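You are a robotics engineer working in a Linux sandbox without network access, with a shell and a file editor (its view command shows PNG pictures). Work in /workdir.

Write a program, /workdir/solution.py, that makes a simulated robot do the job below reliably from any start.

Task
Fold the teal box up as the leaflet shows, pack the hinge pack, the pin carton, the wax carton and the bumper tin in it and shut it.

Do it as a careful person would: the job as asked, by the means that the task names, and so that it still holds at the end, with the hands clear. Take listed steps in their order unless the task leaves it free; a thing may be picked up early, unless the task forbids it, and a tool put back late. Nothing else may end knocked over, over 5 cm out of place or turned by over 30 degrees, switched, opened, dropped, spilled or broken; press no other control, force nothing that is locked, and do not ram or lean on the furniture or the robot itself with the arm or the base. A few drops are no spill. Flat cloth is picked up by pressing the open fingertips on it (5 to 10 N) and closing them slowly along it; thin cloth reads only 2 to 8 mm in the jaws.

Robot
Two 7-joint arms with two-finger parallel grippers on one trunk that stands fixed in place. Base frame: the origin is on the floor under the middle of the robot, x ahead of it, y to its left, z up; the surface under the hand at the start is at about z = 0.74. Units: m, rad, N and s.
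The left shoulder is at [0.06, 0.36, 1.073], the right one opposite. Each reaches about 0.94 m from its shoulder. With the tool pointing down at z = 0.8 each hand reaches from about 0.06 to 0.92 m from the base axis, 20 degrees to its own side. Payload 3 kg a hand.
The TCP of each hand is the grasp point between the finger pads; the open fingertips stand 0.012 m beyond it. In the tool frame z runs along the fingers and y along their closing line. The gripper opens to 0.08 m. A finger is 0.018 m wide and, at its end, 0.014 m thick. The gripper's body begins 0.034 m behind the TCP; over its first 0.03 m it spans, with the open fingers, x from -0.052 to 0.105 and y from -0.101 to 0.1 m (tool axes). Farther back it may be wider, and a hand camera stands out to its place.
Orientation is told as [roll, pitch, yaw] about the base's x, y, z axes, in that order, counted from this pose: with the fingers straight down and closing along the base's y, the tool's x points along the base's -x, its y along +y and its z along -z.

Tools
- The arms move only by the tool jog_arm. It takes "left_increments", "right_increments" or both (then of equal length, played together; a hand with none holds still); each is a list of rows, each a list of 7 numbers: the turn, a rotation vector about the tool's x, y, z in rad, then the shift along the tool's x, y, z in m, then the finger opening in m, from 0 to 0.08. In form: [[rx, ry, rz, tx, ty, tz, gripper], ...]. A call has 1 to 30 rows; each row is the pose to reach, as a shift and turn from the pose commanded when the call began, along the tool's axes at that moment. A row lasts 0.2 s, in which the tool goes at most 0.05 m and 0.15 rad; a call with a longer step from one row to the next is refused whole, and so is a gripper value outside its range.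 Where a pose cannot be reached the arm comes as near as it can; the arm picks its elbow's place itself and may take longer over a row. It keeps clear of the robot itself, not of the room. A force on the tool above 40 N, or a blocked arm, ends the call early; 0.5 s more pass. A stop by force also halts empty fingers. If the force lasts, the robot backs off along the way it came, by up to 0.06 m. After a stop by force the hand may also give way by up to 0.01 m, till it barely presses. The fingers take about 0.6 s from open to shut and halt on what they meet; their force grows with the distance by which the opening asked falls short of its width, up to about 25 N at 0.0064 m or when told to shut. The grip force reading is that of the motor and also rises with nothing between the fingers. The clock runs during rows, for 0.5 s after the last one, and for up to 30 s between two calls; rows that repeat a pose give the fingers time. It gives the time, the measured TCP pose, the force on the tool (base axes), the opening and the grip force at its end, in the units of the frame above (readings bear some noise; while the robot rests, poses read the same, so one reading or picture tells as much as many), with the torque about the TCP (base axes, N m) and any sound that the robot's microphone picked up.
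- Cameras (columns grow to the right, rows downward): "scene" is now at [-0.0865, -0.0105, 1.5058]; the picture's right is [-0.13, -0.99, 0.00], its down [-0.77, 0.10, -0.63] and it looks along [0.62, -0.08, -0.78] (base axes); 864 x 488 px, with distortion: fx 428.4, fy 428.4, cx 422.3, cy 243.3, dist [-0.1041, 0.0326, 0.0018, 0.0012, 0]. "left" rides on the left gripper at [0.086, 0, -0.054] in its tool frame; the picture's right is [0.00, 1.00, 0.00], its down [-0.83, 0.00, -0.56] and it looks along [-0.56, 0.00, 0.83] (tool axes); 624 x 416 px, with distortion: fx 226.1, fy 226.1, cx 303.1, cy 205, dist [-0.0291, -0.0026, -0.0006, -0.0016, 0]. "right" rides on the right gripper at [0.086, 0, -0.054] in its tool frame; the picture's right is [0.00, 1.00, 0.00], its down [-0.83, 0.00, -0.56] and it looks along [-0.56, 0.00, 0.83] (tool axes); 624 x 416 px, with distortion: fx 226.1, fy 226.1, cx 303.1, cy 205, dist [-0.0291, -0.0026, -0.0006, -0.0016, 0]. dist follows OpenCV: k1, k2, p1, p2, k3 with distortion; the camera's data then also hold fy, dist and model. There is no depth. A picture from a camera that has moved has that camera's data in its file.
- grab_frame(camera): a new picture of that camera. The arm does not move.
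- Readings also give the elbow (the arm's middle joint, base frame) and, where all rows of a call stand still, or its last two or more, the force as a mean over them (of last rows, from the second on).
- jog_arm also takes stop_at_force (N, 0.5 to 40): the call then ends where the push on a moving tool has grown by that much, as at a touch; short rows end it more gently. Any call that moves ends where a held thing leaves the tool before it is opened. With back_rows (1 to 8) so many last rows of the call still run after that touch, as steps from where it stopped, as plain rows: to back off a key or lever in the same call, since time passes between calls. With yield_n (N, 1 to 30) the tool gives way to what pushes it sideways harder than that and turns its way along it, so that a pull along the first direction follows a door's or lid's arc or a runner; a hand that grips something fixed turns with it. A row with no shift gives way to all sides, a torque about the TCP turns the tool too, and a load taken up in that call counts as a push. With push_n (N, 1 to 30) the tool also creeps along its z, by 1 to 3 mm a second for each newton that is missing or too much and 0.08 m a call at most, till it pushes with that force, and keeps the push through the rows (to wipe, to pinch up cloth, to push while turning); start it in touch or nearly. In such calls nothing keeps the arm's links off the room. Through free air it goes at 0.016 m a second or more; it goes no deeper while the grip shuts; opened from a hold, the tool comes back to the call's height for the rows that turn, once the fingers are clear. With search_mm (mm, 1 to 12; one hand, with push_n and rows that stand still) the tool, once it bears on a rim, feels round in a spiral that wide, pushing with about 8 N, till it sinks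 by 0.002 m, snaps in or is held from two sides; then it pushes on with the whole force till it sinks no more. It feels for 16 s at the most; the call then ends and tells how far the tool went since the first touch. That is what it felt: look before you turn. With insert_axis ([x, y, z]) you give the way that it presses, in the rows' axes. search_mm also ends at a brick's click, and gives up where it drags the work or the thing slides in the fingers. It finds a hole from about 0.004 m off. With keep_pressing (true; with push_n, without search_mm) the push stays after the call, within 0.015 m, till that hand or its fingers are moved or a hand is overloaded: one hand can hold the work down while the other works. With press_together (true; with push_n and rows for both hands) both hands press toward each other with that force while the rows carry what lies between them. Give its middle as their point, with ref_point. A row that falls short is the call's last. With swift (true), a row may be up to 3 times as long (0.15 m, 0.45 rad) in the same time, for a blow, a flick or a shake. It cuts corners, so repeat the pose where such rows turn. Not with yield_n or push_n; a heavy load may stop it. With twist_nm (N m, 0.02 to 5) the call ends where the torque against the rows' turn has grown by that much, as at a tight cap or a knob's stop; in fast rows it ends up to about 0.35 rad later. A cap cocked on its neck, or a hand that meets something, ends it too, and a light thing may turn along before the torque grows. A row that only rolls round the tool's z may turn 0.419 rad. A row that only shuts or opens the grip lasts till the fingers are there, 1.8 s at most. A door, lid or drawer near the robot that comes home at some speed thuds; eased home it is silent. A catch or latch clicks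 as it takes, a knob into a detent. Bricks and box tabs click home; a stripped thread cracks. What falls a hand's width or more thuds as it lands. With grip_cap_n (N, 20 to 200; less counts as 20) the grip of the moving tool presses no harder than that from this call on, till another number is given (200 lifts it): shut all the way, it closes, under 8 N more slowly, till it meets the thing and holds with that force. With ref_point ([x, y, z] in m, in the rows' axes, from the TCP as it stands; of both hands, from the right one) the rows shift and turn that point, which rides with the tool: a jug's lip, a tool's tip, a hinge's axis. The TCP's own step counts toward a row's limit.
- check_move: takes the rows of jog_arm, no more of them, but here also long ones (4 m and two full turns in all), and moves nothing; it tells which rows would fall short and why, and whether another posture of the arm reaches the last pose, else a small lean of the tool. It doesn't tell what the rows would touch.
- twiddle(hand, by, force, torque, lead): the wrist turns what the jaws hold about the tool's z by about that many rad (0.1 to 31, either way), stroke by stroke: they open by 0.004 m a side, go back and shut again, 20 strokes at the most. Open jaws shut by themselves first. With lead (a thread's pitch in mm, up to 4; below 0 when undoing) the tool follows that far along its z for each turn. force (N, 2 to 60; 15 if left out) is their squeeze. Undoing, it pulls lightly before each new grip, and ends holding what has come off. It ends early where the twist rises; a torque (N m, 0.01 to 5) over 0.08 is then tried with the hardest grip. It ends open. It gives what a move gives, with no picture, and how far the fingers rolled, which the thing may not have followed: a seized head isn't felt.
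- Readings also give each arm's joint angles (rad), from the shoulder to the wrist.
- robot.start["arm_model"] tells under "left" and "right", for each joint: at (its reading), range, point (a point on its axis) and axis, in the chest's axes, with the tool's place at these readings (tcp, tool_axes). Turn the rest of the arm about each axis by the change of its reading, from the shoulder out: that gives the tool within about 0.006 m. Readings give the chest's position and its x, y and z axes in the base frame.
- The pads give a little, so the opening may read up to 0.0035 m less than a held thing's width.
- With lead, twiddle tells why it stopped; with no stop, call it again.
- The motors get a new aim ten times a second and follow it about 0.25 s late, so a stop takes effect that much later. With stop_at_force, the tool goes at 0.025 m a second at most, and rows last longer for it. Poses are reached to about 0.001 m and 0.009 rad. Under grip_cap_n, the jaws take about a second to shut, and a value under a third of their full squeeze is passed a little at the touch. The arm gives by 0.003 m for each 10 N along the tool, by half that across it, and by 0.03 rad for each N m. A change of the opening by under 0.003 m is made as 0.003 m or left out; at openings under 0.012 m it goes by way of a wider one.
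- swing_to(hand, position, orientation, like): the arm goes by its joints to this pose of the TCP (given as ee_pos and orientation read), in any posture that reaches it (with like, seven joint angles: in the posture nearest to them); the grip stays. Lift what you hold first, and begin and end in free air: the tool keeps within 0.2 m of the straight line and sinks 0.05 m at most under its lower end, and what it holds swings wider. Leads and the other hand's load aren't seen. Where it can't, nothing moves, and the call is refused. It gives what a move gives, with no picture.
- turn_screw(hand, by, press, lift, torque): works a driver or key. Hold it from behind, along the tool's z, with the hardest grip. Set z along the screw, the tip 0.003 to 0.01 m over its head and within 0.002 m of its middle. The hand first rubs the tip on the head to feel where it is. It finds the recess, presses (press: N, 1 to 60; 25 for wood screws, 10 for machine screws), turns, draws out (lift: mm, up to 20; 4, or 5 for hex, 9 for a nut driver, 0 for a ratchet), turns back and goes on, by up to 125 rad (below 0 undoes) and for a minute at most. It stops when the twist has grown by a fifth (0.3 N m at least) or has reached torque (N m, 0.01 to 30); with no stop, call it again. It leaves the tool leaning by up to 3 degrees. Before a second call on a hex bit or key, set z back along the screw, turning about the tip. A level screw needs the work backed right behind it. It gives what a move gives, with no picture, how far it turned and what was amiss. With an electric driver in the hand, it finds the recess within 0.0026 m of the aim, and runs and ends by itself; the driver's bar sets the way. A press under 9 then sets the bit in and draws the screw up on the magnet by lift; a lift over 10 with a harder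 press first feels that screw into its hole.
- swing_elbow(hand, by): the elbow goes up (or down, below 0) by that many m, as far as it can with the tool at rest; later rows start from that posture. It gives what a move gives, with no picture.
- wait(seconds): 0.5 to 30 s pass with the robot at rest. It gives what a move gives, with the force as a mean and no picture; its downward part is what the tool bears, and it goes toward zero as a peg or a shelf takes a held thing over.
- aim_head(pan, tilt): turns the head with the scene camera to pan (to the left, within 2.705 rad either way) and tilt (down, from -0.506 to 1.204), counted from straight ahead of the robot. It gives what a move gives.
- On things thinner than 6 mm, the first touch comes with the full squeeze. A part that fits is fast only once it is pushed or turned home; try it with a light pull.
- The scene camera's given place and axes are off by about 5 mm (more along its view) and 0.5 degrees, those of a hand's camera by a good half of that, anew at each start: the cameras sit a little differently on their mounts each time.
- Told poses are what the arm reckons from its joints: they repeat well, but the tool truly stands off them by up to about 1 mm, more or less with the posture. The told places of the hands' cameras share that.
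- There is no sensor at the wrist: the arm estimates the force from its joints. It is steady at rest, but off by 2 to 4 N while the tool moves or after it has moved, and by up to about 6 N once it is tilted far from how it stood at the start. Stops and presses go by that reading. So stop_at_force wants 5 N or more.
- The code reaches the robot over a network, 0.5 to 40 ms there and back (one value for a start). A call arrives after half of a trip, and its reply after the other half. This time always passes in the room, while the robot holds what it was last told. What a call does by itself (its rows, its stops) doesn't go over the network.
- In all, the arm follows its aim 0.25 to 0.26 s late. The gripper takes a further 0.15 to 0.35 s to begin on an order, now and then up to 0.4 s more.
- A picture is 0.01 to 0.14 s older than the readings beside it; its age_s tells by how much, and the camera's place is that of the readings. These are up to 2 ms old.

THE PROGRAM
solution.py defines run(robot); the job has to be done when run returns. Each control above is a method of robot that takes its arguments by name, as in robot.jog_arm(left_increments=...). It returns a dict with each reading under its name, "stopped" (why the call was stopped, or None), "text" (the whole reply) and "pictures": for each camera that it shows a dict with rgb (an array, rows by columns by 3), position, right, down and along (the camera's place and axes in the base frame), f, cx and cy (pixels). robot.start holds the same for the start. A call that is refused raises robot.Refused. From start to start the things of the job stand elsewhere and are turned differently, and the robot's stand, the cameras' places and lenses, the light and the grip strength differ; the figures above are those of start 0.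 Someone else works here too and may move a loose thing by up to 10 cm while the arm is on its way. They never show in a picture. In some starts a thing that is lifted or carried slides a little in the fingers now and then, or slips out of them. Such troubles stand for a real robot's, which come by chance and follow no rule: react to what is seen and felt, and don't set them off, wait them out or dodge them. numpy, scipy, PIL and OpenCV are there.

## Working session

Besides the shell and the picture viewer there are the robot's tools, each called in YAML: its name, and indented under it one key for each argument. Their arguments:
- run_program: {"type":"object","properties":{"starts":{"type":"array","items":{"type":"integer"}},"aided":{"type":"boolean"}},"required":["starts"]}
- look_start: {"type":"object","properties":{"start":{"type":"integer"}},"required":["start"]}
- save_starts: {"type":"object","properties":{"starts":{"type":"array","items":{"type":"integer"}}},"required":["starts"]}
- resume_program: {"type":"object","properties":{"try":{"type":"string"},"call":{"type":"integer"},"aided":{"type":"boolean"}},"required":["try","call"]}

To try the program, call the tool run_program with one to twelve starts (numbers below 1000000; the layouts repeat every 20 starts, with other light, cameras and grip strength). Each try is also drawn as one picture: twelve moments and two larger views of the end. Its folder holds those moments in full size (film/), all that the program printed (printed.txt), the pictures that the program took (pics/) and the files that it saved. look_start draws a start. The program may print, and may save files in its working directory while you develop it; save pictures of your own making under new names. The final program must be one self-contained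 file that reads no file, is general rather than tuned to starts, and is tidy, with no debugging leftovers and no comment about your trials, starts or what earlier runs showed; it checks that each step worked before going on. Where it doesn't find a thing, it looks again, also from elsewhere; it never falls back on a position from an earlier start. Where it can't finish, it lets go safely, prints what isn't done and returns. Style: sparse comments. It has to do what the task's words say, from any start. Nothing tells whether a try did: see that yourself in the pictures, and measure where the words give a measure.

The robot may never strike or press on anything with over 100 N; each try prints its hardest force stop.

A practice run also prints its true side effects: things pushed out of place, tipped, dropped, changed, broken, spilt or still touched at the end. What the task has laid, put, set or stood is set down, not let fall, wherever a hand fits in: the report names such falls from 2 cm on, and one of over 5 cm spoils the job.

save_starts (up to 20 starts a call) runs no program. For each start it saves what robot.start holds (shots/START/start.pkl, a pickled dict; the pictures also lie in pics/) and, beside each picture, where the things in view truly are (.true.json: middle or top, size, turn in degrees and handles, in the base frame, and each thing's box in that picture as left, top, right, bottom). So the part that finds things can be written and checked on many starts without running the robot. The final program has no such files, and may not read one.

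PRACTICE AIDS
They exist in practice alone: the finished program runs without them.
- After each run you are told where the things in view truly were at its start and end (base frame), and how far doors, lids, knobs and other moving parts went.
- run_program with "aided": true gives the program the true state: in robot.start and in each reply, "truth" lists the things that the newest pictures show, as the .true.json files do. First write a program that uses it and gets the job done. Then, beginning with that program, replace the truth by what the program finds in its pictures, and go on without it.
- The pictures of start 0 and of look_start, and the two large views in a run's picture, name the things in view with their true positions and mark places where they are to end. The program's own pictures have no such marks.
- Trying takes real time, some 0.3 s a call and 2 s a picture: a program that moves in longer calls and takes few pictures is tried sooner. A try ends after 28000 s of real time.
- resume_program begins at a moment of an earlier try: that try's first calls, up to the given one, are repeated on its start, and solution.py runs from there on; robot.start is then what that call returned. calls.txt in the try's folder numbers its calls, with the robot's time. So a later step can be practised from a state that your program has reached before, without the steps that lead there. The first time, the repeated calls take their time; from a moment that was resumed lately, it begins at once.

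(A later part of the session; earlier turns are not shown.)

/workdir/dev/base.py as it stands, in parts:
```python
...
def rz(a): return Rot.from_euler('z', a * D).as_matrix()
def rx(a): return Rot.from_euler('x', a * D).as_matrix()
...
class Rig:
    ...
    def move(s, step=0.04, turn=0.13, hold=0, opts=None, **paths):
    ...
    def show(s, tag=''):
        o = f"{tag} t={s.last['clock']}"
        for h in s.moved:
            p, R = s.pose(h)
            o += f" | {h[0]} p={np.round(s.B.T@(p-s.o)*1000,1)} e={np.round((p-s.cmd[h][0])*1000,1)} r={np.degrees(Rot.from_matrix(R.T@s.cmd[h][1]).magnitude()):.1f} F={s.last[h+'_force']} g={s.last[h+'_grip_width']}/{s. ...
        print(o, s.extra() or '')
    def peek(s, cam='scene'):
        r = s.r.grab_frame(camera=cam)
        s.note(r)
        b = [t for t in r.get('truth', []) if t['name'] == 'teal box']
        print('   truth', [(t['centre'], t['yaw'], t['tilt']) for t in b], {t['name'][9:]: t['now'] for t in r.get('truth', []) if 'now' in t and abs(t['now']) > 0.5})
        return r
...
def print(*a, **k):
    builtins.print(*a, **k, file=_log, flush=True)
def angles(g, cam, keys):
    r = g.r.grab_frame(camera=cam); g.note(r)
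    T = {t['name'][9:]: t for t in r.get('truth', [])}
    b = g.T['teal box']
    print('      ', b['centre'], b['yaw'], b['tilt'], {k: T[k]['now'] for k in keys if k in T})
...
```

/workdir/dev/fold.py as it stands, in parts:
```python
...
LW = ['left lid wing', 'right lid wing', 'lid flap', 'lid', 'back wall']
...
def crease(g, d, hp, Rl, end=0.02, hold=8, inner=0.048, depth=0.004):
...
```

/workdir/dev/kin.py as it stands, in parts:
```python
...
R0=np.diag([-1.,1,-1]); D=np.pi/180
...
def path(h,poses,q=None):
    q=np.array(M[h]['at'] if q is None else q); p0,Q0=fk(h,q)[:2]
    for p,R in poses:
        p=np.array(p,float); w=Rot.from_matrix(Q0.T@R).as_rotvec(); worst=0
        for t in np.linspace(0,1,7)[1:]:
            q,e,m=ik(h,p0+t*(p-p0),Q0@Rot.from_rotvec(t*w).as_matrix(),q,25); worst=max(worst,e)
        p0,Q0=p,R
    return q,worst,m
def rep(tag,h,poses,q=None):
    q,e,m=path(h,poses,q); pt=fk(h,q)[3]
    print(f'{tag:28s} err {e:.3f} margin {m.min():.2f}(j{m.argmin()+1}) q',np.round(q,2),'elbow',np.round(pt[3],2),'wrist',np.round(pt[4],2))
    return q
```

```bash
cd /workdir; tail -8 runs/039*/calls.txt; cat dev/base.py dev/fold.py > solution.py; cat >> solution.py <<'E'

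def run(robot):
    g = Rig(robot); g.moved = ['right']; g.grip['left'] = 0.06; g.grip['right'] = 0.0
    g.B = rz(0); g.o = np.array([0.476, -0.204, 0.74]); at = g.at
    g.T['teal box'] = dict(centre=[0.476, -0.204, 0.741], yaw=0, tilt=0)
    crease(g, (0, 1, 0), (0, 0.2986, 0), I, end=0.016)
    crease(g, (-1, 0, 0), (-0.0922, 0.22, 0), L, end=0.024)
    crease(g, (1, 0, 0), (0.0922, 0.22, 0), L, end=0.02)
    g.peek()
E
```

```text
223 377.7 s jog_arm
224 377.8 s grab_frame
225 379.1 s jog_arm
226 383.2 s jog_arm
227 384.8 s jog_arm
228 386.5 s jog_arm
229 387.6 s jog_arm
230 387.7 s grab_frame
```

resume_program:
  try: "039_start19"
  call: 227
  aided: true

```text
start 19: the program ran to its end; ended at 456 s after 49 calls; force stops 0; side effects: spares front is still touched; spares inner is still touched; spares roll is still touched; picture: runs/040_start19/film.png
truly, at the start (base frame, m): teal box middle [0.463, -0.129, 0.741], turned 2.0 degrees; hinge pack middle [0.762, -0.076, 0.75], turned -93.0 degrees; teal box inside top [0.463, -0.127, 0.743], turned 2.0 degrees; pin carton middle [0.67, 0.16, 0.75], turned -141.0 degrees; wax carton middle [0.761, 0.145, 0.749], turned -106.0 degrees; bumper tin middle [0.653, -0.069, 0.75], turned -151.0 degrees; leaflet middle [0.504, 0.347, 0.873], turned 2.0 degrees; teal box right lid wing middle [0.565, 0.096, 0.741], turned to 0.0 degrees (shut 90.0, open 0.0); teal box right front ear middle [0.588, -0.236, 0.741], turned to -0.0 degrees (shut 90.0, open 0.0); teal box lid flap middle [0.451, 0.19, 0.741], turned to 0.0 degrees (shut 90.0, open 0.0); teal box lid middle [0.455, 0.089, 0.741], turned to 0.0 degrees (shut 90.0, open 0.0); teal box inner wall middle [0.47, -0.295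, 0.741], turned to -0.0 degrees (shut 90.0, open 0.0); teal box wall top middle [0.469, -0.268, 0.741], turned to -0.0 degrees (shut 90.0, open 0.0); teal box right back ear middle [0.58, -0.013, 0.741], turned to 0.0 degrees (shut 90.0, open 0.0); teal box front wall middle [0.467, -0.24, 0.741], turned to -0.0 degrees (shut 90.0, open 0.0); teal box right side middle [0.584, -0.124, 0.741], turned to 0.0 degrees (shut 90.0, open 0.0)
truly, at the end (base frame, m): teal box middle [0.477, -0.204, 0.742], turned 0.0 degrees; hinge pack middle [0.762, -0.076, 0.75], turned -93.0 degrees; teal box inside top [0.477, -0.202, 0.743], turned 0.0 degrees; pin carton middle [0.67, 0.16, 0.75], turned -141.0 degrees; wax carton middle [0.761, 0.145, 0.749], turned -106.0 degrees; bumper tin middle [0.653, -0.069, 0.75], turned -151.0 degrees; teal box front wall middle [0.476, -0.291, 0.767], turned to 89.5 degrees (shut 90.0, open 0.0); teal box inner wall middle [0.476, -0.284, 0.768], turned to 93.2 degrees (shut 90.0, open 0.0); teal box right front ear middle [0.544, -0.287, 0.767], turned to 89.6 degrees (shut 90.0, open 0.0); teal box wall top middle [0.476, -0.287, 0.792], turned to 87.4 degrees (shut 90.0, open 0.0); teal box right lid wing middle [0.568, 0.017, 0.761], turned to 91.4 degrees (shut 90.0, open 0.0); teal box right side middle [0.573, -0.204, 0.767], turned to 89.1 degrees (shut 90.0, open 0.0); teal box lid middle [0.477, 0.013, 0.742], turned to 0.0 degrees (shut 90.0, open 0.0); teal box lid flap middle [0.477, 0.092, 0.762], turned to 96.5 degrees (shut 90.0, open 0.0); teal box left side middle [0.38, -0.204, 0.767], turned to 89.1 degrees (shut 90.0, open 0.0); teal box right back ear middle [0.546, -0.115, 0.766], turned to 79.1 degrees (shut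 90.0, open 0.0)
truly, parts that move: teal box right lid wing turns from 90 (shut) to 0 (open) degrees: 0 at the start, 0 to 153.6 on the way, 91.4 at the end; teal box right front ear turns from 90 (shut) to 0 (open) degrees: -0 at the start, -0 to 89.6 on the way, 89.6 at the end; teal box lid flap turns from 90 (shut) to 0 (open) degrees: 0 at the start, 0 to 162 on the way, 96.5 at the end; teal box lid turns from 90 (shut) to 0 (open) degrees: 0 at the start, -2.9 to 4.3 on the way, 0 at the end; teal box inner wall turns from 90 (shut) to 0 (open) degrees: -0 at the start, -0 to 94.2 on the way, 93.2 at the end; teal box wall top turns from 90 (shut) to 0 (open) degrees: -0 at the start, -0 to 87.4 on the way, 87.4 at the end; teal box right back ear turns from 90 (shut) to 0 (open) degrees: 0 at the start, 0 to 79.1 on the way, 79.1 at the end; teal box front wall turns from 90 (shut) to 0 (open) degrees: -0 at the start, -0 to 89.8 on the way, 89.5 at the end
```

```bash
cd /workdir; cat runs/040*/log.txt; tail -3 runs/040*/calls.txt
```

```text
pin t=389.0 | l p=[ -0.4 283.6  27.6] e=[-0.4 -2.6  3. ] r=1.0 F=[-2.6, 2.7, 9.1] g=0.0796/0.1 
       [0.477, -0.204, 0.742] 0.0 0 {'left lid wing': 66.0, 'right lid wing': 66.1, 'lid flap': 67.6, 'lid': 0.0, 'back wall': 0.3}
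crease t=390.6 | l p=[  0.  274.6  29. ] e=[ 0.  -1.7  3.1] r=0.9 F=[-0.7, 4.8, 9.2] g=0.0636/0.1 
       [0.477, -0.204, 0.742] 0.0 0 {'left lid wing': 66.0, 'right lid wing': 66.1, 'lid flap': 84.0, 'lid': 0.2, 'back wall': 0.2}
crease t=392.2 | l p=[  0.1 265.6  28.5] e=[ 0.1 -1.3  3.1] r=0.8 F=[-0.6, 7.2, 8.8] g=0.0469/0.1 
       [0.477, -0.204, 0.742] 0.0 0 {'left lid wing': 66.0, 'right lid wing': 66.1, 'lid flap': 109.3, 'lid': 0.2, 'back wall': 0.2}
crease t=393.8 | l p=[  0.1 259.4  25.7] e=[ 0.1 -0.2  3.5] r=0.5 F=[-1.8, 8.0, 11.6] g=0.0313/0.1 
       [0.477, -0.204, 0.742] 0.0 0 {'left lid wing': 66.0, 'right lid wing': 66.1, 'lid flap': 138.5, 'lid': 0.2, 'back wall': 0.2}
crease t=395.4 | l p=[  0.  252.2  22.6] e=[ 0.  -0.1  3.7] r=0.4 F=[-1.6, 9.1, 10.7] g=0.0147/0.1 
       [0.477, -0.205, 0.742] 0.0 0 {'left lid wing': 66.0, 'right lid wing': 66.1, 'lid flap': 162.0, 'lid': 0.1, 'back wall': 0.3}
       [0.477, -0.206, 0.742] 0.0 0 {'left lid wing': 66.0, 'right lid wing': 66.1, 'lid flap': 96.5, 'lid': 0.0, 'back wall': 0.4}
       [0.476, -0.204, 0.742] 0.0 0 {'left lid wing': 66.0, 'right lid wing': 66.1, 'lid flap': 96.5, 'lid': 0.0}
pin t=413.8 | l p=[-80.4 218.2  27.6] e=[-0.6 -1.8  3. ] r=0.7 F=[-1.1, 2.7, 9.0] g=0.0793/0.1 
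       [0.476, -0.204, 0.742] 0.0 0 {'left lid wing': 66.0, 'lid flap': 96.5, 'lid': 0.1, 'back wall': 0.2}
crease t=415.4 | l p=[-71.7 217.4  29. ] e=[-1.8 -2.6  3.1] r=0.7 F=[-5.2, 3.7, 9.3] g=0.0628/0.0 
       [0.476, -0.205, 0.742] 0.0 0 {'left lid wing': 79.8, 'lid flap': 96.5, 'lid': 0.1, 'back wall': 0.3}
crease t=416.9 | l p=[-62.2 217.6  28.9] e=[-1.7 -2.4  3.5] r=0.4 F=[-4.2, 3.4, 9.5] g=0.0477/0.1 
       [0.477, -0.205, 0.742] 0.0 0 {'left lid wing': 102.7, 'lid flap': 96.5, 'lid': 0.0, 'back wall': 0.4}
crease t=418.4 | l p=[-56.9 217.8  26.9] e=[-1.8 -2.2  3.9] r=0.3 F=[-3.9, 4.4, 9.0] g=0.036/0.0 
       [0.477, -0.205, 0.742] 0.0 0 {'left lid wing': 120.3, 'lid flap': 96.5, 'lid': 0.0, 'back wall': 0.4}
crease t=419.8 | l p=[-51.2 217.6  24.6] e=[-1.6 -2.4  4.1] r=0.4 F=[-2.9, 3.0, 10.6] g=0.0241/0.0 
       [0.477, -0.205, 0.742] -1.0 0 {'left lid wing': 143.8, 'lid flap': 96.5, 'lid': 0.0, 'back wall': 0.4}
       [0.478, -0.205, 0.742] -1.0 0 {'left lid wing': 85.6, 'lid flap': 96.5, 'lid': 0.0, 'back wall': 0.4}
       [0.477, -0.204, 0.742] 0.0 0 {'left lid wing': 85.6, 'lid flap': 96.5, 'lid': 0.0}
pin t=436.4 | l p=[ 79.3 217.2  27.9] e=[-0.5 -2.8  3.3] r=0.6 F=[-1.8, 2.0, 8.2] g=0.0797/0.2 
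       [0.476, -0.204, 0.742] 0.0 0 {'right lid wing': 66.1, 'lid flap': 96.5, 'lid': 0.1, 'back wall': 0.3}
crease t=437.9 | l p=[ 70.7 217.4  29.2] e=[ 0.8 -2.6  3.3] r=0.7 F=[3.2, -0.5, 8.2] g=0.0631/0.0 
       [0.477, -0.204, 0.742] 0.0 0 {'right lid wing': 83.8, 'lid flap': 96.5, 'lid': 0.1, 'back wall': 0.3}
crease t=439.5 | l p=[ 61.6 217.1  29.5] e=[ 1.1 -2.9  4.1] r=0.3 F=[3.7, -1.2, 7.8] g=0.0478/0.0 
       [0.476, -0.204, 0.742] 0.0 0 {'right lid wing': 106.5, 'lid flap': 96.5, 'lid': 0.1, 'back wall': 0.2}
crease t=441.1 | l p=[ 54.7 217.1  26.4] e=[ 1.5 -2.9  4.2] r=0.5 F=[2.8, -0.8, 8.6] g=0.0319/0.8 
       [0.476, -0.204, 0.742] 0.0 0 {'left lid wing': 85.5, 'right lid wing': 134.4, 'lid flap': 96.5, 'lid': 0.1, 'back wall': 0.3}
crease t=442.5 | l p=[ 48.8 217.3  23.8] e=[ 1.1 -2.7  4.1] r=0.4 F=[3.7, -0.8, 9.4] g=0.02/0.1 
       [0.475, -0.204, 0.742] 0.0 0 {'left lid wing': 85.5, 'right lid wing': 153.4, 'lid flap': 96.5, 'lid': 0.1, 'back wall': 0.3}
       [0.474, -0.204, 0.742] 1.0 0 {'right lid wing': 91.4, 'lid flap': 96.5, 'lid': 0.0, 'back wall': 0.4}
       [0.476, -0.204, 0.742] 0.0 0 {'right lid wing': 91.4, 'lid flap': 96.5, 'lid': 0.0}
   truth [([0.477, -0.204, 0.742], 0.0, 0)] {'front wall': 89.5, 'inner wall': 93.2, 'right front ear': 89.6, 'wall top': 87.4, 'right lid wing': 91.4, 'right side': 89.1, 'lid flap': 96.5, 'left side': 89.1, 'right back ear': 79.1}
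274 455.6 s jog_arm
275 455.6 s grab_frame
276 455.7 s grab_frame
```

```bash
cd /workdir; cat >> dev/fold.py <<'E'

def unit(a): return np.array([0, np.cos(a * D), np.sin(a * D)])
def corner(th):
    return np.array([0, 0.0865, 0.0015]) + 0.0491 * unit(min(th, 90)) + 0.163 * unit(th)
def behind(g, K, th, beta, a=0.025, gap=0.08, off=0.0, u=0):
    tip = K - a * unit(th) + (0.0015 + off) * unit(th - 90) - gap / 2 * unit(beta - 90) + [u, 0, 0]
    return g.at(tip, rx(beta - 90), gap)

def raise_back(g, tip):
    at = g.at; e = np.array([0, -0.088, 0])
    def tray(t): return at(e + rx(t) @ (tip - e) + [0, 0, 0.003 * min(1, t / 10)], rx(t))
    def K(t, th): return e + rx(t) @ (np.array([0, 0.0865, 0.0015]) - e) + 0.2121 * unit(th)
    g.move(left=[at((0, 0.36, 0.36), I, 0.08)])
    g.move(right=[tray(t) for t in np.linspace(0, 45, 8)]); angles(g, 'right', LW)
    g.move(left=[behind(g, K(45, 42), 42, 20, -0.06, off=0.025), behind(g, K(45, 42), 42, 20, 0.025, off=0.025)]); g.show('behind'); angles(g, 'left', LW)
    S = np.linspace(0, 1, 16)
    g.move(left=[behind(g, K(45 - 45 * t, 42 + 50 * t), 42 + 50 * t, 20 + 45 * t) for t in S], right=[tray(45 - 45 * t) for t in S]); g.show('up')
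    g.r.wait(seconds=8); angles(g, 'left', LW); g.peek()
    g.move(left=[behind(g, K(0, th), th, th - 27) for th in np.linspace(90, 50, 8)] + [behind(g, K(0, 50), 50, 23, -0.06, off=0.01)]); angles(g, 'left', LW)
E
cat dev/base.py dev/fold.py > solution.py; cat >> solution.py <<'E'

def run(robot):
    g = Rig(robot); g.moved = ['right']; g.grip['left'] = 0.064; g.grip['right'] = 0.0
    g.B = rz(0); g.o = np.array([0.476, -0.204, 0.74]); at = g.at
    g.T['teal box'] = dict(centre=[0.476, -0.204, 0.741], yaw=0, tilt=0)
    tip = np.array([0.03, -0.083, 0.006])
    raise_back(g, tip)
    g.peek()
    g.move(left=[behind(g, corner(50), 50, 23, 0.025)])
    g.move(left=[behind(g, corner(th), th, th - 30) for th in np.linspace(50, 100, 10)]); g.show('100'); angles(g, 'left', LW)
    g.move(right=[(None, None, 0.04)], hold=2)
    g.move(right=[at(tip + [0, 0, 0.06], I), at(tip + [0, -0.2, 0.12], rx(50))]); angles(g, 'left', LW)
    for th in (110, 120, 130, 140, 150, 160, 170, 180):
        g.move(left=[behind(g, corner(th), th, np.interp(th, [100, 180], [70, 125]))], step=0.01); g.show(str(th)); angles(g, 'right', LW)
    g.peek()
E
```

```text
(no output)
```

resume_program:
  try: "040_start19"
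  call: 276
  aided: true

```text
start 19: the program ran to its end; ended at 491 s after 35 calls; force stops 0; side effects: spares front is still touched; spares lid is still touched; picture: runs/041_start19/film.png
truly, at the start (base frame, m): teal box middle [0.463, -0.129, 0.741], turned 2.0 degrees; hinge pack middle [0.762, -0.076, 0.75], turned -93.0 degrees; teal box inside top [0.463, -0.127, 0.743], turned 2.0 degrees; pin carton middle [0.67, 0.16, 0.75], turned -141.0 degrees; wax carton middle [0.761, 0.145, 0.749], turned -106.0 degrees; bumper tin middle [0.653, -0.069, 0.75], turned -151.0 degrees; leaflet middle [0.504, 0.347, 0.873], turned 2.0 degrees; teal box right lid wing middle [0.565, 0.096, 0.741], turned to 0.0 degrees (shut 90.0, open 0.0); teal box right front ear middle [0.588, -0.236, 0.741], turned to -0.0 degrees (shut 90.0, open 0.0); teal box lid flap middle [0.451, 0.19, 0.741], turned to 0.0 degrees (shut 90.0, open 0.0); teal box lid middle [0.455, 0.089, 0.741], turned to 0.0 degrees (shut 90.0, open 0.0); teal box inner wall middle [0.47, -0.295, 0.741], turned to -0.0 degrees (shut 90.0, open 0.0); teal box wall top middle [0.469, -0.268, 0.741], turned to -0.0 degrees (shut 90.0, open 0.0); teal box right back ear middle [0.58, -0.013, 0.741], turned to 0.0 degrees (shut 90.0, open 0.0); teal box front wall middle [0.467, -0.24, 0.741], turned to -0.0 degrees (shut 90.0, open 0.0); teal box right side middle [0.584, -0.124, 0.741], turned to 0.0 degrees (shut 90.0, open 0.0)
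truly, at the end (base frame, m): teal box middle [0.485, -0.217, 0.774], turned -5.0 degrees; hinge pack middle [0.762, -0.076, 0.75], turned -93.0 degrees; teal box inside top [0.485, -0.216, 0.776], turned -5.0 degrees; pin carton middle [0.67, 0.16, 0.75], turned -141.0 degrees; bumper tin middle [0.653, -0.069, 0.75], turned -151.0 degrees; teal box lid flap middle [0.468, -0.105, 0.981], turned to 96.4 degrees (shut 90.0, open 0.0); teal box inner wall middle [0.477, -0.3, 0.78], turned to 92.7 degrees (shut 90.0, open 0.0); teal box front wall middle [0.477, -0.307, 0.777], turned to 89.4 degrees (shut 90.0, open 0.0); teal box wall top middle [0.474, -0.31, 0.802], turned to 86.4 degrees (shut 90.0, open 0.0); teal box lid middle [0.48, -0.088, 0.902], turned to 57.0 degrees (shut 90.0, open 0.0); teal box right side middle [0.577, -0.231, 0.81], turned to 89.1 degrees (shut 90.0, open 0.0); teal box left lid wing middle [0.385, -0.099, 0.894], turned to 85.5 degrees (shut 90.0, open 0.0); teal box left side middle [0.386, -0.215, 0.786], turned to 89.1 degrees (shut 90.0, open 0.0); teal box back wall middle [0.49, -0.112, 0.808], turned to 17.4 degrees (shut 90.0, open 0.0); teal box right back ear middle [0.555, -0.143, 0.829], turned to 79.4 degrees (shut 90.0, open 0.0); teal box left back ear middle [0.417, -0.132, 0.811], turned to 79.5 degrees (shut 90.0, open 0.0)
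truly, parts that move: teal box right lid wing turns from 90 (shut) to 0 (open) degrees: 0 at the start, 0 to 153.6 on the way, 91.3 at the end; teal box right front ear turns from 90 (shut) to 0 (open) degrees: -0 at the start, -0 to -0 on the way, -0 at the end; teal box lid flap turns from 90 (shut) to 0 (open) degrees: 0 at the start, 0 to 162 on the way, 96.4 at the end; teal box lid turns from 90 (shut) to 0 (open) degrees: 0 at the start, -1.3 to 57 on the way, 57 at the end; teal box inner wall turns from 90 (shut) to 0 (open) degrees: -0 at the start, -0 to 93.5 on the way, 92.7 at the end; teal box wall top turns from 90 (shut) to 0 (open) degrees: -0 at the start, -0 to 88.1 on the way, 86.4 at the end; teal box right back ear turns from 90 (shut) to 0 (open) degrees: 0 at the start, 0 to 79.5 on the way, 79.4 at the end; teal box front wall turns from 90 (shut) to 0 (open) degrees: -0 at the start, -0 to 90.5 on the way, 89.4 at the end
```

```bash
cd /workdir; cat runs/041*/log.txt; tail -3 runs/041*/calls.txt
```

```text
       [0.477, -0.231, 0.809] 0.0 45 {'lid flap': 96.5, 'back wall': -2.6}
behind t=464.2 | l p=[  0.6 188.4 271.7] e=[ 0.6 -0.3  0.1] r=0.2 F=[-0.1, 0.7, 0.4] g=0.08/0.1 
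       [0.477, -0.231, 0.809] 0.0 45 {'left lid wing': 85.5, 'right lid wing': 91.3, 'lid flap': 96.5, 'lid': -1.3, 'back wall': -2.6}
SHORT left [0.001  0.0559 0.0456] 0.25968491878670197 ['left hand out of reach, approached as far as the arm can: row 12 (row 12: the arm would meet the other arm; short by 0.013 m and 0.052 rad)', 'right hand out of reach, approached as far as the arm can: row 12 (row 12: the arm would meet the other arm; short by 0.001 m and 0.052 rad)']
SHORT right [ 0.0003 -0.005   0.0032] 0.26900738995523027 ['left hand out of reach, approached as far as the arm can: row 12 (row 12: the arm would meet the other arm; short by 0.013 m and 0.052 rad)', 'right hand out of reach, approached as far as the arm can: row 12 (row 12: the arm would meet the other arm; short by 0.001 m and 0.052 rad)']
up t=467.4 | l p=[  1.  106.2 261.9] e=[0. 0. 0.] r=0.0 F=[0.2, 1.6, -1.0] g=0.08/0.1 | r p=[ 30.3 -88.   21.2] e=[0. 0. 0.] r=0.0 F=[0.7, -1.6, 0.1] g=0.0094/37.5 ['left hand out of reach, approached as far as the arm can: row 12 (row 12: the arm would meet the other arm; short by 0.013 m and 0.052 rad)', 'right hand out of reach, approached as far as the arm can: row 12 (row 12: the arm would meet the other arm; short by 0.001 m and 0.052 rad)']
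       [0.477, -0.207, 0.77] 0.0 17 {'left lid wing': 85.5, 'right lid wing': 91.3, 'lid flap': 96.5, 'lid': 50.2}
   truth [([0.477, -0.207, 0.77], 0.0, 17)] {'lid flap': 96.5, 'front wall': 90.4, 'inner wall': 92.5, 'wall top': 88.1, 'lid': 50.2, 'left front ear': 89.9, 'right side': 89.1, 'left lid wing': 85.5, 'left side': 89.1, 'right back ear': 79.5}
SHORT left [ 0.001  -0.1594  0.0179] 0.4733799268576049 ['left hand out of reach, approached as far as the arm can: row 1 (row 1: the arm would meet the other arm; short by 0.033 m and 0.105 rad)']
       [0.477, -0.207, 0.77] 0.0 17 {'left lid wing': 85.5, 'lid flap': 96.5, 'lid': 50.2}
   truth [([0.477, -0.207, 0.77], 0.0, 17)] {'lid flap': 96.5, 'front wall': 90.4, 'inner wall': 92.5, 'wall top': 88.1, 'lid': 50.2, 'left front ear': 89.9, 'right side': 89.1, 'left lid wing': 85.5, 'left side': 89.1, 'right back ear': 79.5}
SHORT left [-0.0007  0.0646  0.0092] 0.33694002916558224 ['left hand out of reach, approached as far as the arm can: row 7 (row 7: the arm would meet the other arm; short by 0.011 m and 0.052 rad)']
100 t=480.1 | l p=[ -0.7  95.1 220.9] e=[0. 0. 0.] r=0.0 F=[0.6, 0.8, -0.6] g=0.08/0.0 ['left hand out of reach, approached as far as the arm can: row 7 (row 7: the arm would meet the other arm; short by 0.011 m and 0.052 rad)']
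       [0.477, -0.208, 0.768] 0.0 16 {'left lid wing': 85.5, 'lid flap': 96.4, 'lid': 56.5, 'back wall': 18.9}
SHORT right [-0.0008  0.2056 -0.0947] 0.7016646259971648 ['right hand out of reach, approached as far as the arm can: row 2 (row 2: the arm would meet the other arm; short by 0.019 m and 0.087 rad)']
       [0.485, -0.217, 0.774] -5.0 16 {'left lid wing': 85.5, 'lid flap': 96.4, 'lid': 57.0, 'back wall': 17.4}
SHORT left [-0.0005  0.0909  0.0192] 0.45892981690382095 ['left hand out of reach, approached as far as the arm can: row 1 (row 1: the arm would meet the other arm; short by 0.009 m and 0.052 rad)']
110 t=485.6 | l p=[ -0.5  95.4 220.8] e=[0. 0. 0.] r=0.0 F=[-0.8, 0.7, -1.9] g=0.08/0.0 ['left hand out of reach, approached as far as the arm can: row 1 (row 1: the arm would meet the other arm; short by 0.009 m and 0.052 rad)']
       [0.485, -0.217, 0.774] -5.0 16 {'left lid wing': 85.5, 'lid flap': 96.4, 'lid': 57.0, 'back wall': 17.4}
SHORT left [-0.0005  0.1151  0.0337] 0.5789202794383108 ['left hand out of reach, approached as far as the arm can: row 1 (row 1: the arm would meet the other arm; short by 0.01 m and 0.052 rad)']
120 t=486.3 | l p=[ -0.5  95.4 220.8] e=[0. 0. 0.] r=0.0 F=[-0.8, 0.8, -1.9] g=0.08/0.1 ['left hand out of reach, approached as far as the arm can: row 1 (row 1: the arm would meet the other arm; short by 0.01 m and 0.052 rad)']
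       [0.485, -0.217, 0.774] -5.0 16 {'left lid wing': 85.5, 'lid flap': 96.4, 'lid': 57.0, 'back wall': 17.4}
SHORT left [-0.0005  0.1366  0.052 ] 0.6989110519810627 ['left hand out of reach, approached as far as the arm can: row 1 (row 1: the arm would meet the other arm; short by 0.01 m and 0.052 rad)']
130 t=487.1 | l p=[ -0.5  95.4 220.8] e=[0. 0. 0.] r=0.0 F=[-0.7, 0.7, -1.9] g=0.08/0.1 ['left hand out of reach, approached as far as the arm can: row 1 (row 1: the arm would meet the other arm; short by 0.01 m and 0.052 rad)']
       [0.485, -0.217, 0.774] -5.0 16 {'left lid wing': 85.5, 'lid flap': 96.4, 'lid': 57.0, 'back wall': 17.4}
SHORT left [-0.0005  0.1549  0.0737] 0.8189019981644101 ['left hand out of reach, approached as far as the arm can: row 1 (row 1: the arm would meet the other arm; short by 0.009 m and 0.052 rad)']
140 t=487.9 | l p=[ -0.5  95.4 220.8] e=[0. 0. 0.] r=0.0 F=[-0.7, 0.7, -1.8] g=0.08/0.0 ['left hand out of reach, approached as far as the arm can: row 1 (row 1: the arm would meet the other arm; short by 0.009 m and 0.052 rad)']
       [0.485, -0.217, 0.774] -5.0 16 {'left lid wing': 85.5, 'lid flap': 96.4, 'lid': 57.0, 'back wall': 17.4}
SHORT left [-0.0005  0.1694  0.0982] 0.93889305131444 ['left hand out of reach, approached as far as the arm can: row 1 (row 1: the arm would meet the other arm; short by 0.01 m and 0.052 rad)']
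150 t=488.7 | l p=[ -0.5  95.4 220.8] e=[0. 0. 0.] r=0.0 F=[-0.7, 0.7, -1.9] g=0.08/0.1 ['left hand out of reach, approached as far as the arm can: row 1 (row 1: the arm would meet the other arm; short by 0.01 m and 0.052 rad)']
       [0.485, -0.217, 0.774] -5.0 16 {'left lid wing': 85.5, 'lid flap': 96.4, 'lid': 57.0, 'back wall': 17.4}
SHORT left [-0.0005  0.1797  0.1249] 1.0588841749622426 ['left hand out of reach, approached as far as the arm can: row 1 (row 1: the arm would meet the other arm; short by 0.01 m and 0.052 rad)']
160 t=489.5 | l p=[ -0.5  95.4 220.8] e=[0. 0. 0.] r=0.0 F=[-0.7, 0.7, -1.8] g=0.08/0.1 ['left hand out of reach, approached as far as the arm can: row 1 (row 1: the arm would meet the other arm; short by 0.01 m and 0.052 rad)']
       [0.485, -0.217, 0.774] -5.0 16 {'left lid wing': 85.5, 'lid flap': 96.4, 'lid': 57.0, 'back wall': 17.4}
SHORT left [-0.0005  0.1855  0.153 ] 1.178875347470901 ['left hand out of reach, approached as far as the arm can: row 1 (row 1: the arm would meet the other arm; short by 0.01 m and 0.052 rad)']
170 t=490.3 | l p=[ -0.5  95.4 220.8] e=[0. 0. 0.] r=0.0 F=[-0.7, 0.7, -1.8] g=0.08/0.0 ['left hand out of reach, approached as far as the arm can: row 1 (row 1: the arm would meet the other arm; short by 0.01 m and 0.052 rad)']
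       [0.485, -0.217, 0.774] -5.0 16 {'left lid wing': 85.5, 'lid flap': 96.4, 'lid': 57.0, 'back wall': 17.4}
SHORT left [-0.0005  0.1865  0.1818] 1.2988665551833447 ['left hand out of reach, approached as far as the arm can: row 1 (row 1: the arm would meet the other arm; short by 0.01 m and 0.052 rad)']
180 t=491.1 | l p=[ -0.5  95.4 220.8] e=[0. 0. 0.] r=0.0 F=[-0.7, 0.7, -1.8] g=0.08/0.1 ['left hand out of reach, approached as far as the arm can: row 1 (row 1: the arm would meet the other arm; short by 0.01 m and 0.052 rad)']
       [0.485, -0.217, 0.774] -5.0 16 {'left lid wing': 85.5, 'lid flap': 96.4, 'lid': 57.0, 'back wall': 17.4}
   truth [([0.485, -0.217, 0.774], -5.0, 16)] {'lid flap': 96.4, 'inner wall': 92.7, 'front wall': 89.4, 'wall top': 86.4, 'lid': 57.0, 'right side': 89.1, 'left lid wing': 85.5, 'left side': 89.1, 'back wall': 17.4, 'right back ear': 79.4, 'left back ear': 79.5}
309 491.1 s jog_arm
310 491.1 s grab_frame
311 491.2 s grab_frame
```

```bash
cd /workdir; cat > /tmp/a.py <<'E'
import sys; sys.path.insert(0,'dev')
from kin import *
for h in ('right','left'):
  for oy in (-0.204,-0.35):
    for yaw in (0,20,45,90):
      for flip in (0,180):
        B=rz(yaw); e=np.array([0,0.0865,0]); A=np.array([0.475,oy+0.0865,0.74])
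        ps=[]
        for t in (0,30,60,92):
            R=B@rx(-t)@rz(flip if h=='right' else -flip)@R0
            ps.append((A+B@rx(-t)@(np.array([0.0,-0.083,0.018])-e),R))
        pre=[(ps[0][0]+[0,0,0.1],rz((yaw+(flip if h=='right' else -flip))/2)@R0)]
        rep(f'{h} {oy} yaw{yaw} f{flip}',h,pre+ps)
E
python3 /tmp/a.py
```

```text
right -0.204 yaw0 f0         err 0.000 margin 0.85(j2) q [ 1.15  0.88 -0.3   1.6  -0.69  2.02  0.97] elbow [ 0.2  -0.1   1.21] wrist [0.43 0.12 0.97]
right -0.204 yaw0 f180       err 0.000 margin 0.87(j2) q [ 0.86  0.86  0.06  1.57 -0.85  2.16 -2.05] elbow [ 0.25 -0.14  1.22] wrist [0.43 0.12 0.98]
right -0.204 yaw20 f0        err 0.000 margin 1.01(j2) q [ 1.24  0.72 -0.28  1.91 -0.92  1.8   1.03] elbow [ 0.17 -0.12  1.26] wrist [0.35 0.09 0.98]
right -0.204 yaw20 f180      err 0.000 margin 1.02(j2) q [ 0.82  0.71  0.18  1.88 -1.09  2.   -2.  ] elbow [ 0.23 -0.15  1.26] wrist [0.36 0.09 0.98]
right -0.204 yaw45 f0        err 0.000 margin 0.78(j4) q [ 1.34  0.53 -0.31  2.25 -1.26  1.57  1.17] elbow [ 0.14 -0.14  1.31] wrist [0.29 0.02 0.98]
right -0.204 yaw45 f180      err 0.000 margin 0.80(j4) q [ 0.69  0.54  0.36  2.24 -1.45  1.85 -1.92] elbow [ 0.22 -0.19  1.3 ] wrist [0.29 0.03 0.98]
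right -0.204 yaw90 f0        err 0.027 margin 0.05(j6) q [ 2.33  1.65 -0.86  2.67  1.18 -0.52 -0.54] elbow [-0.11 -0.09  0.99] wrist [ 0.25 -0.19  0.86]
right -0.204 yaw90 f180      err 0.000 margin 0.28(j4) q [ 0.4   0.29  0.47  2.76 -2.3   1.62 -1.75] elbow [ 0.19 -0.26  1.36] wrist [ 0.24 -0.13  0.99]
right -0.35 yaw0 f0          err 0.000 margin 0.98(j4) q [ 1.19  0.69 -0.5   2.06 -0.76  1.72  1.04] elbow [ 0.19 -0.14  1.27] wrist [ 0.43 -0.03  0.98]
right -0.35 yaw0 f180        err 0.000 margin 1.02(j4) q [ 0.55  0.63  0.17  2.02 -0.99  1.99 -1.92] elbow [ 0.27 -0.22  1.28] wrist [ 0.45 -0.03  0.98]
right -0.35 yaw20 f0         err 0.000 margin 0.72(j4) q [ 1.37  0.57 -0.59  2.32 -1.01  1.51  1.13] elbow [ 0.15 -0.15  1.3 ] wrist [ 0.36 -0.06  0.98]
right -0.35 yaw20 f180       err 0.000 margin 0.76(j4) q [ 0.44  0.52  0.35  2.28 -1.26  1.89 -1.86] elbow [ 0.25 -0.24  1.31] wrist [ 0.37 -0.05  0.99]
right -0.35 yaw45 f0         err 0.000 margin 0.39(j4) q [ 2.15  1.02 -1.21  2.65 -0.99  0.77  1.13] elbow [-0.03 -0.08  1.21] wrist [ 0.28 -0.12  0.98]
right -0.35 yaw45 f180       err 0.000 margin 0.44(j4) q [ 0.24  0.39  0.55  2.6  -1.65  1.8  -1.79] elbow [ 0.23 -0.27  1.34] wrist [ 0.3  -0.11  0.99]
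right -0.35 yaw90 f0         err 0.236 margin 0.00(j2) q [ 2.27  1.73 -0.69  2.98  0.72 -0.58  0.27] elbow [-0.09 -0.1   0.96] wrist [ 0.22 -0.33  0.91]
right -0.35 yaw90 f180       err 0.000 margin 0.02(j4) q [-0.21  0.17  0.63  3.02 -2.73  1.66 -1.66] elbow [ 0.19 -0.34  1.37] wrist [ 0.24 -0.27  0.99]
left -0.204 yaw0 f0          err 0.021 margin 0.00(j2) q [-0.72  1.73  1.41  2.26  0.75  0.02 -1.01] elbow [0.35 0.5  1.01] wrist [0.43 0.12 0.98]
left -0.204 yaw0 f180        err 0.068 margin 0.00(j2) q [-0.76  1.73  1.28  2.31 -0.27 -0.03 -3.32] elbow [0.34 0.51 1.  ] wrist [0.41 0.13 0.94]
left -0.204 yaw20 f0         err 0.047 margin 0.00(j2) q [-0.53  1.73  1.13  2.32 -0.71 -0.58  0.3 ] elbow [0.36 0.45 0.99] wrist [0.33 0.08 0.88]
left -0.204 yaw20 f180       err 0.051 margin 0.00(j2) q [-0.53  1.73  1.13  2.32 -0.71 -0.58 -2.84] elbow [0.36 0.45 0.99] wrist [0.33 0.08 0.88]
left -0.204 yaw45 f0         err 0.468 margin 0.00(j6) q [ 0.96  0.66 -0.01  2.71  0.15 -0.58  1.61] elbow [0.21 0.15 1.27] wrist [0.21 0.15 0.88]
left -0.204 yaw45 f180       err 0.315 margin 0.00(j2) q [ 2.12  1.73 -1.12  2.44  0.51 -0.58 -0.15] elbow [-0.04  0.06  0.99] wrist [0.34 0.13 0.89]
left -0.204 yaw90 f0         err 0.160 margin 0.00(j2) q [ 2.55  1.73 -1.28  2.19  1.15  0.23  2.08] elbow [-0.15  0.12  1.  ] wrist [ 0.18 -0.07  0.92]
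left -0.204 yaw90 f180       err 0.000 margin 0.86(j7) q [ 1.63  0.64 -0.47  2.12 -1.79  1.22  1.22] elbow [0.08 0.11 1.28] wrist [ 0.24 -0.09  0.98]
left -0.35 yaw0 f0           err 0.097 margin 0.00(j2) q [-0.27  1.73  1.55  1.94  0.41 -0.12 -0.79] elbow [0.38 0.36 1.02] wrist [ 0.42 -0.03  1.02]
left -0.35 yaw0 f180         err 0.116 margin 0.00(j2) q [-0.27  1.73  1.42  1.94 -0.51 -0.13 -3.09] elbow [0.38 0.36 1.01] wrist [ 0.42 -0.03  0.96]
left -0.35 yaw20 f0          err 0.055 margin 0.00(j2) q [-0.06  1.73  1.25  1.9  -0.62 -0.58  0.37] elbow [0.37 0.3  1.  ] wrist [ 0.33 -0.07  0.88]
left -0.35 yaw20 f180        err 0.055 margin 0.00(j2) q [-0.06  1.73  1.25  1.9  -0.62 -0.58 -2.77] elbow [0.37 0.3  1.  ] wrist [ 0.33 -0.07  0.88]
left -0.35 yaw45 f0          err 0.207 margin 0.00(j6) q [ 1.74  1.27 -0.77  1.92  0.54 -0.58  2.08] elbow [0.06 0.04 1.11] wrist [ 0.32 -0.04  0.83]
left -0.35 yaw45 f180        err 0.073 margin 0.00(j2) q [ 2.02  1.73 -1.27  1.91  0.57 -0.58 -0.31] elbow [-0.    0.05  1.  ] wrist [ 0.36 -0.05  0.89]
left -0.35 yaw90 f0          err 0.195 margin 0.00(j2) q [ 2.24  1.73 -1.62  1.8   0.97  0.43  2.08] elbow [-0.07  0.06  1.03] wrist [ 0.24 -0.18  1.05]
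left -0.35 yaw90 f180        err 0.758 margin 0.00(j2) q [ 0.72  1.73 -0.39  0.1  -1.15  2.2  -1.18] elbow [0.31 0.18 0.95] wrist [ 0.59 -0.09  0.93]
```

```bash
cd /workdir; cat >> dev/fold.py <<'E'

def tip_back(g, tip, top=90, hold=8):
    at = g.at; e = np.array([0, 0.0865, 0.0015])
    def tray(t): return at(e + rx(-t) @ (tip - e) + [0, 0, 0.001 * min(1, t / 10)], rx(-t))
    for t0 in range(0, top, 15):
        g.move(right=[tray(t) for t in np.linspace(t0, t0 + 15, 4)[1:]]); g.show('t%d' % (t0 + 15)); print(g.last['right_ft_torque']); angles(g, 'right', LW + ['front wall', 'left back ear', 'right back ear', 'right side'])
    g.r.wait(seconds=hold); g.peek()
    g.move(right=[tray(t) for t in np.linspace(top, 0, 19)]); angles(g, 'right', LW)
E
cat dev/base.py dev/fold.py > solution.py; cat >> solution.py <<'E'

def run(robot):
    g = Rig(robot); g.moved = ['right']; g.grip['left'] = 0.064; g.grip['right'] = 0.0
    g.B = rz(0); g.o = np.array([0.476, -0.204, 0.74]); at = g.at
    g.T['teal box'] = dict(centre=[0.476, -0.204, 0.741], yaw=0, tilt=0)
    tip = np.array([0.03, -0.083, 0.006])
    g.move(left=[at((0, 0.3, 0.35), L, 0.08), at((0, 0.65, 0.38), I, 0.08)])
    tip_back(g, tip)
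    g.peek()
E
```

```text
(no output)
```

resume_program:
  try: "040_start19"
  call: 276
  aided: true

```text
start 19: the program ran to its end; ended at 481 s after 18 calls; force stops 0; side effects: spares front is still touched; spares inner is still touched; picture: runs/042_start19/film.png
truly, at the start (base frame, m): teal box middle [0.463, -0.129, 0.741], turned 2.0 degrees; hinge pack middle [0.762, -0.076, 0.75], turned -93.0 degrees; teal box inside top [0.463, -0.127, 0.743], turned 2.0 degrees; pin carton middle [0.67, 0.16, 0.75], turned -141.0 degrees; wax carton middle [0.761, 0.145, 0.749], turned -106.0 degrees; bumper tin middle [0.653, -0.069, 0.75], turned -151.0 degrees; leaflet middle [0.504, 0.347, 0.873], turned 2.0 degrees; teal box right lid wing middle [0.565, 0.096, 0.741], turned to 0.0 degrees (shut 90.0, open 0.0); teal box right front ear middle [0.588, -0.236, 0.741], turned to -0.0 degrees (shut 90.0, open 0.0); teal box lid flap middle [0.451, 0.19, 0.741], turned to 0.0 degrees (shut 90.0, open 0.0); teal box lid middle [0.455, 0.089, 0.741], turned to 0.0 degrees (shut 90.0, open 0.0); teal box inner wall middle [0.47, -0.295, 0.741], turned to -0.0 degrees (shut 90.0, open 0.0); teal box wall top middle [0.469, -0.268, 0.741], turned to -0.0 degrees (shut 90.0, open 0.0); teal box right back ear middle [0.58, -0.013, 0.741], turned to 0.0 degrees (shut 90.0, open 0.0); teal box front wall middle [0.467, -0.24, 0.741], turned to -0.0 degrees (shut 90.0, open 0.0); teal box right side middle [0.584, -0.124, 0.741], turned to 0.0 degrees (shut 90.0, open 0.0)
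truly, at the end (base frame, m): teal box middle [0.478, -0.204, 0.741], turned 0.0 degrees; hinge pack middle [0.762, -0.076, 0.75], turned -93.0 degrees; teal box inside top [0.478, -0.202, 0.743], turned 0.0 degrees; pin carton middle [0.67, 0.16, 0.75], turned -141.0 degrees; wax carton middle [0.761, 0.145, 0.749], turned -106.0 degrees; bumper tin middle [0.653, -0.069, 0.75], turned -151.0 degrees; teal box front wall middle [0.478, -0.291, 0.766], turned to 89.6 degrees (shut 90.0, open 0.0); teal box inner wall middle [0.478, -0.284, 0.767], turned to 95.6 degrees (shut 90.0, open 0.0); teal box right front ear middle [0.545, -0.287, 0.766], turned to 89.6 degrees (shut 90.0, open 0.0); teal box wall top middle [0.478, -0.287, 0.791], turned to 85.0 degrees (shut 90.0, open 0.0); teal box right side middle [0.574, -0.204, 0.766], turned to 89.1 degrees (shut 90.0, open 0.0); teal box left side middle [0.381, -0.204, 0.766], turned to 89.1 degrees (shut 90.0, open 0.0); teal box right back ear middle [0.547, -0.118, 0.766], turned to 84.4 degrees (shut 90.0, open 0.0); teal box back wall middle [0.477, -0.097, 0.756], turned to 35.6 degrees (shut 90.0, open 0.0); teal box left back ear middle [0.408, -0.118, 0.766], turned to 84.4 degrees (shut 90.0, open 0.0); teal box lid middle [0.477, -0.016, 0.824], turned to 5.9 degrees (shut 90.0, open 0.0)
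truly, parts that move: teal box right lid wing turns from 90 (shut) to 0 (open) degrees: 0 at the start, 0 to 91.4 on the way, 91.3 at the end; teal box right front ear turns from 90 (shut) to 0 (open) degrees: -0 at the start, -0 to 90 on the way, 89.6 at the end; teal box lid flap turns from 90 (shut) to 0 (open) degrees: 0 at the start, 0 to 96.5 on the way, 96.5 at the end; teal box lid turns from 90 (shut) to 0 (open) degrees: 0 at the start, 0 to 9.1 on the way, 5.9 at the end; teal box inner wall turns from 90 (shut) to 0 (open) degrees: -0 at the start, -0 to 95.6 on the way, 95.6 at the end; teal box wall top turns from 90 (shut) to 0 (open) degrees: -0 at the start, -0 to 88.4 on the way, 85 at the end; teal box right back ear turns from 90 (shut) to 0 (open) degrees: 0 at the start, 0 to 89.4 on the way, 84.4 at the end; teal box front wall turns from 90 (shut) to 0 (open) degrees: -0 at the start, -0 to 90.5 on the way, 89.6 at the end
```

```bash
cd /workdir; cat runs/042*/log.txt; tail -3 runs/042*/calls.txt
```

```text
t15 t=462.3 | r p=[ 30.3 -73.3  61.4] e=[ 0.3 -0.3 -0.9] r=0.4 F=[-0.4, -0.9, 1.2] g=0.0094/36.9 
[0.44, -0.09, -0.13]
       [0.477, -0.2, 0.766] 0.0 13 {'lid': 5.0, 'back wall': 8.4, 'front wall': 90.4, 'left back ear': 79.1, 'right back ear': 79.1, 'right side': 89.1}
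t30 t=463.6 | r p=[ 29.7 -51.8 101.1] e=[-0.3  0.2 -0.4] r=0.4 F=[0.8, -0.2, 1.4] g=0.0094/37.0 
[0.49, -0.29, -0.09]
       [0.477, -0.189, 0.789] 0.0 27 {'lid': 9.1, 'back wall': 18.0, 'front wall': 90.5, 'left back ear': 79.1, 'right back ear': 79.1, 'right side': 89.1}
t45 t=464.8 | r p=[ 29.8 -22.5 134.1] e=[-0.2 -0.8  0.1] r=1.0 F=[-0.9, -3.2, 4.2] g=0.0101/37.4 
[0.89, -0.13, 0.06]
       [0.477, -0.171, 0.81] 0.0 38 {'right lid wing': 91.3, 'back wall': 20.1, 'front wall': 90.5, 'left back ear': 79.6, 'right back ear': 79.6, 'right side': 89.1}
t60 t=466.0 | r p=[ 30.4  15.4 158.9] e=[ 0.4 -0.6  1.4] r=1.4 F=[0.3, -2.7, 9.8] g=0.0117/36.8 
[1.3, -0.16, -0.03]
       [0.477, -0.145, 0.827] 0.0 48 {'right lid wing': 91.3, 'back wall': 23.2, 'front wall': 90.5, 'left back ear': 80.6, 'right back ear': 80.6, 'right side': 89.0}
t75 t=467.2 | r p=[ 29.9  59.  170.4] e=[-0.1  0.4 -0.1] r=0.6 F=[-1.1, 1.8, 2.7] g=0.0114/36.9 
[0.52, -0.14, 0.15]
       [0.477, -0.124, 0.828] 0.0 65 {'right lid wing': 91.3, 'back wall': 54.5, 'front wall': 90.5, 'left back ear': 86.7, 'right back ear': 86.7, 'right side': 89.1}
t90 t=468.4 | r p=[ 29.5 103.6 171.7] e=[-0.5  0.6 -0.3] r=0.4 F=[-1.7, 0.5, 3.7] g=0.0104/36.9 
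[0.49, -0.12, 0.08]
       [0.477, -0.108, 0.828] 0.0 84 {'right lid wing': 91.3, 'back wall': 83.8, 'front wall': 90.5, 'left back ear': 89.1, 'right back ear': 89.1, 'right side': 89.1}
   truth [([0.477, -0.113, 0.828], 0.0, 87)] {'front wall': 90.5, 'inner wall': 94.7, 'right front ear': 90.0, 'wall top': 85.9, 'right side': 89.1, 'left side': 89.1, 'right back ear': 89.4, 'back wall': 87.1, 'left back ear': 89.4, 'right lid wing': 91.3}
       [0.478, -0.204, 0.741] 0.0 0 {'lid': 5.9, 'back wall': 35.6}
   truth [([0.478, -0.204, 0.741], 0.0, 0)] {'front wall': 89.6, 'inner wall': 95.6, 'right front ear': 89.6, 'wall top': 85.0, 'right side': 89.1, 'left side': 89.1, 'right back ear': 84.4, 'back wall': 35.6, 'left back ear': 84.4, 'lid': 5.9}
292 481.3 s jog_arm
293 481.4 s grab_frame
294 481.4 s grab_frame
```

```bash
cd /workdir; cat dev/base.py dev/fold.py > solution.py; cat >> solution.py <<'E'

def run(robot):
    g = Rig(robot); g.moved = ['right']; g.grip['left'] = 0.08; g.grip['right'] = 0.0
    g.B = rz(0); g.o = np.array([0.478, -0.204, 0.74]); at = g.at
    g.T['teal box'] = dict(centre=[0.476, -0.204, 0.741], yaw=0, tilt=0)
    tip = np.array([0.028, -0.083, 0.006])
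    g.move(right=[(None, None, 0.04)], hold=2)
    def Hd(z, v=-0.080): return at((0, v, z), rx(55), 0.035, off=(0, 0.0175, 0.012))
    g.move(right=[at(tip + [0, 0, 0.07], I), Hd(0.09), Hd(0.06)])
    g.move(right=[Hd(0.048)], step=0.003); g.show('hold')
    g.move(left=[at((0, 0.36, 0.33), I), behind(g, corner(38), 38, 25, -0.05, off=0.015), behind(g, corner(38), 38, 25, 0.02, off=0.01)]); g.show('behind'); angles(g, 'left', LW)
    for th in (50, 60, 70, 80, 90, 100, 110, 120):
        if not g.move(left=[behind(g, corner(th), th, np.interp(th, [38, 90, 120], [25, 55, 70]), 0.02)], step=0.015): break
        g.show(str(th)); angles(g, 'left', LW)
    g.peek()
E
```

```text
(no output)
```

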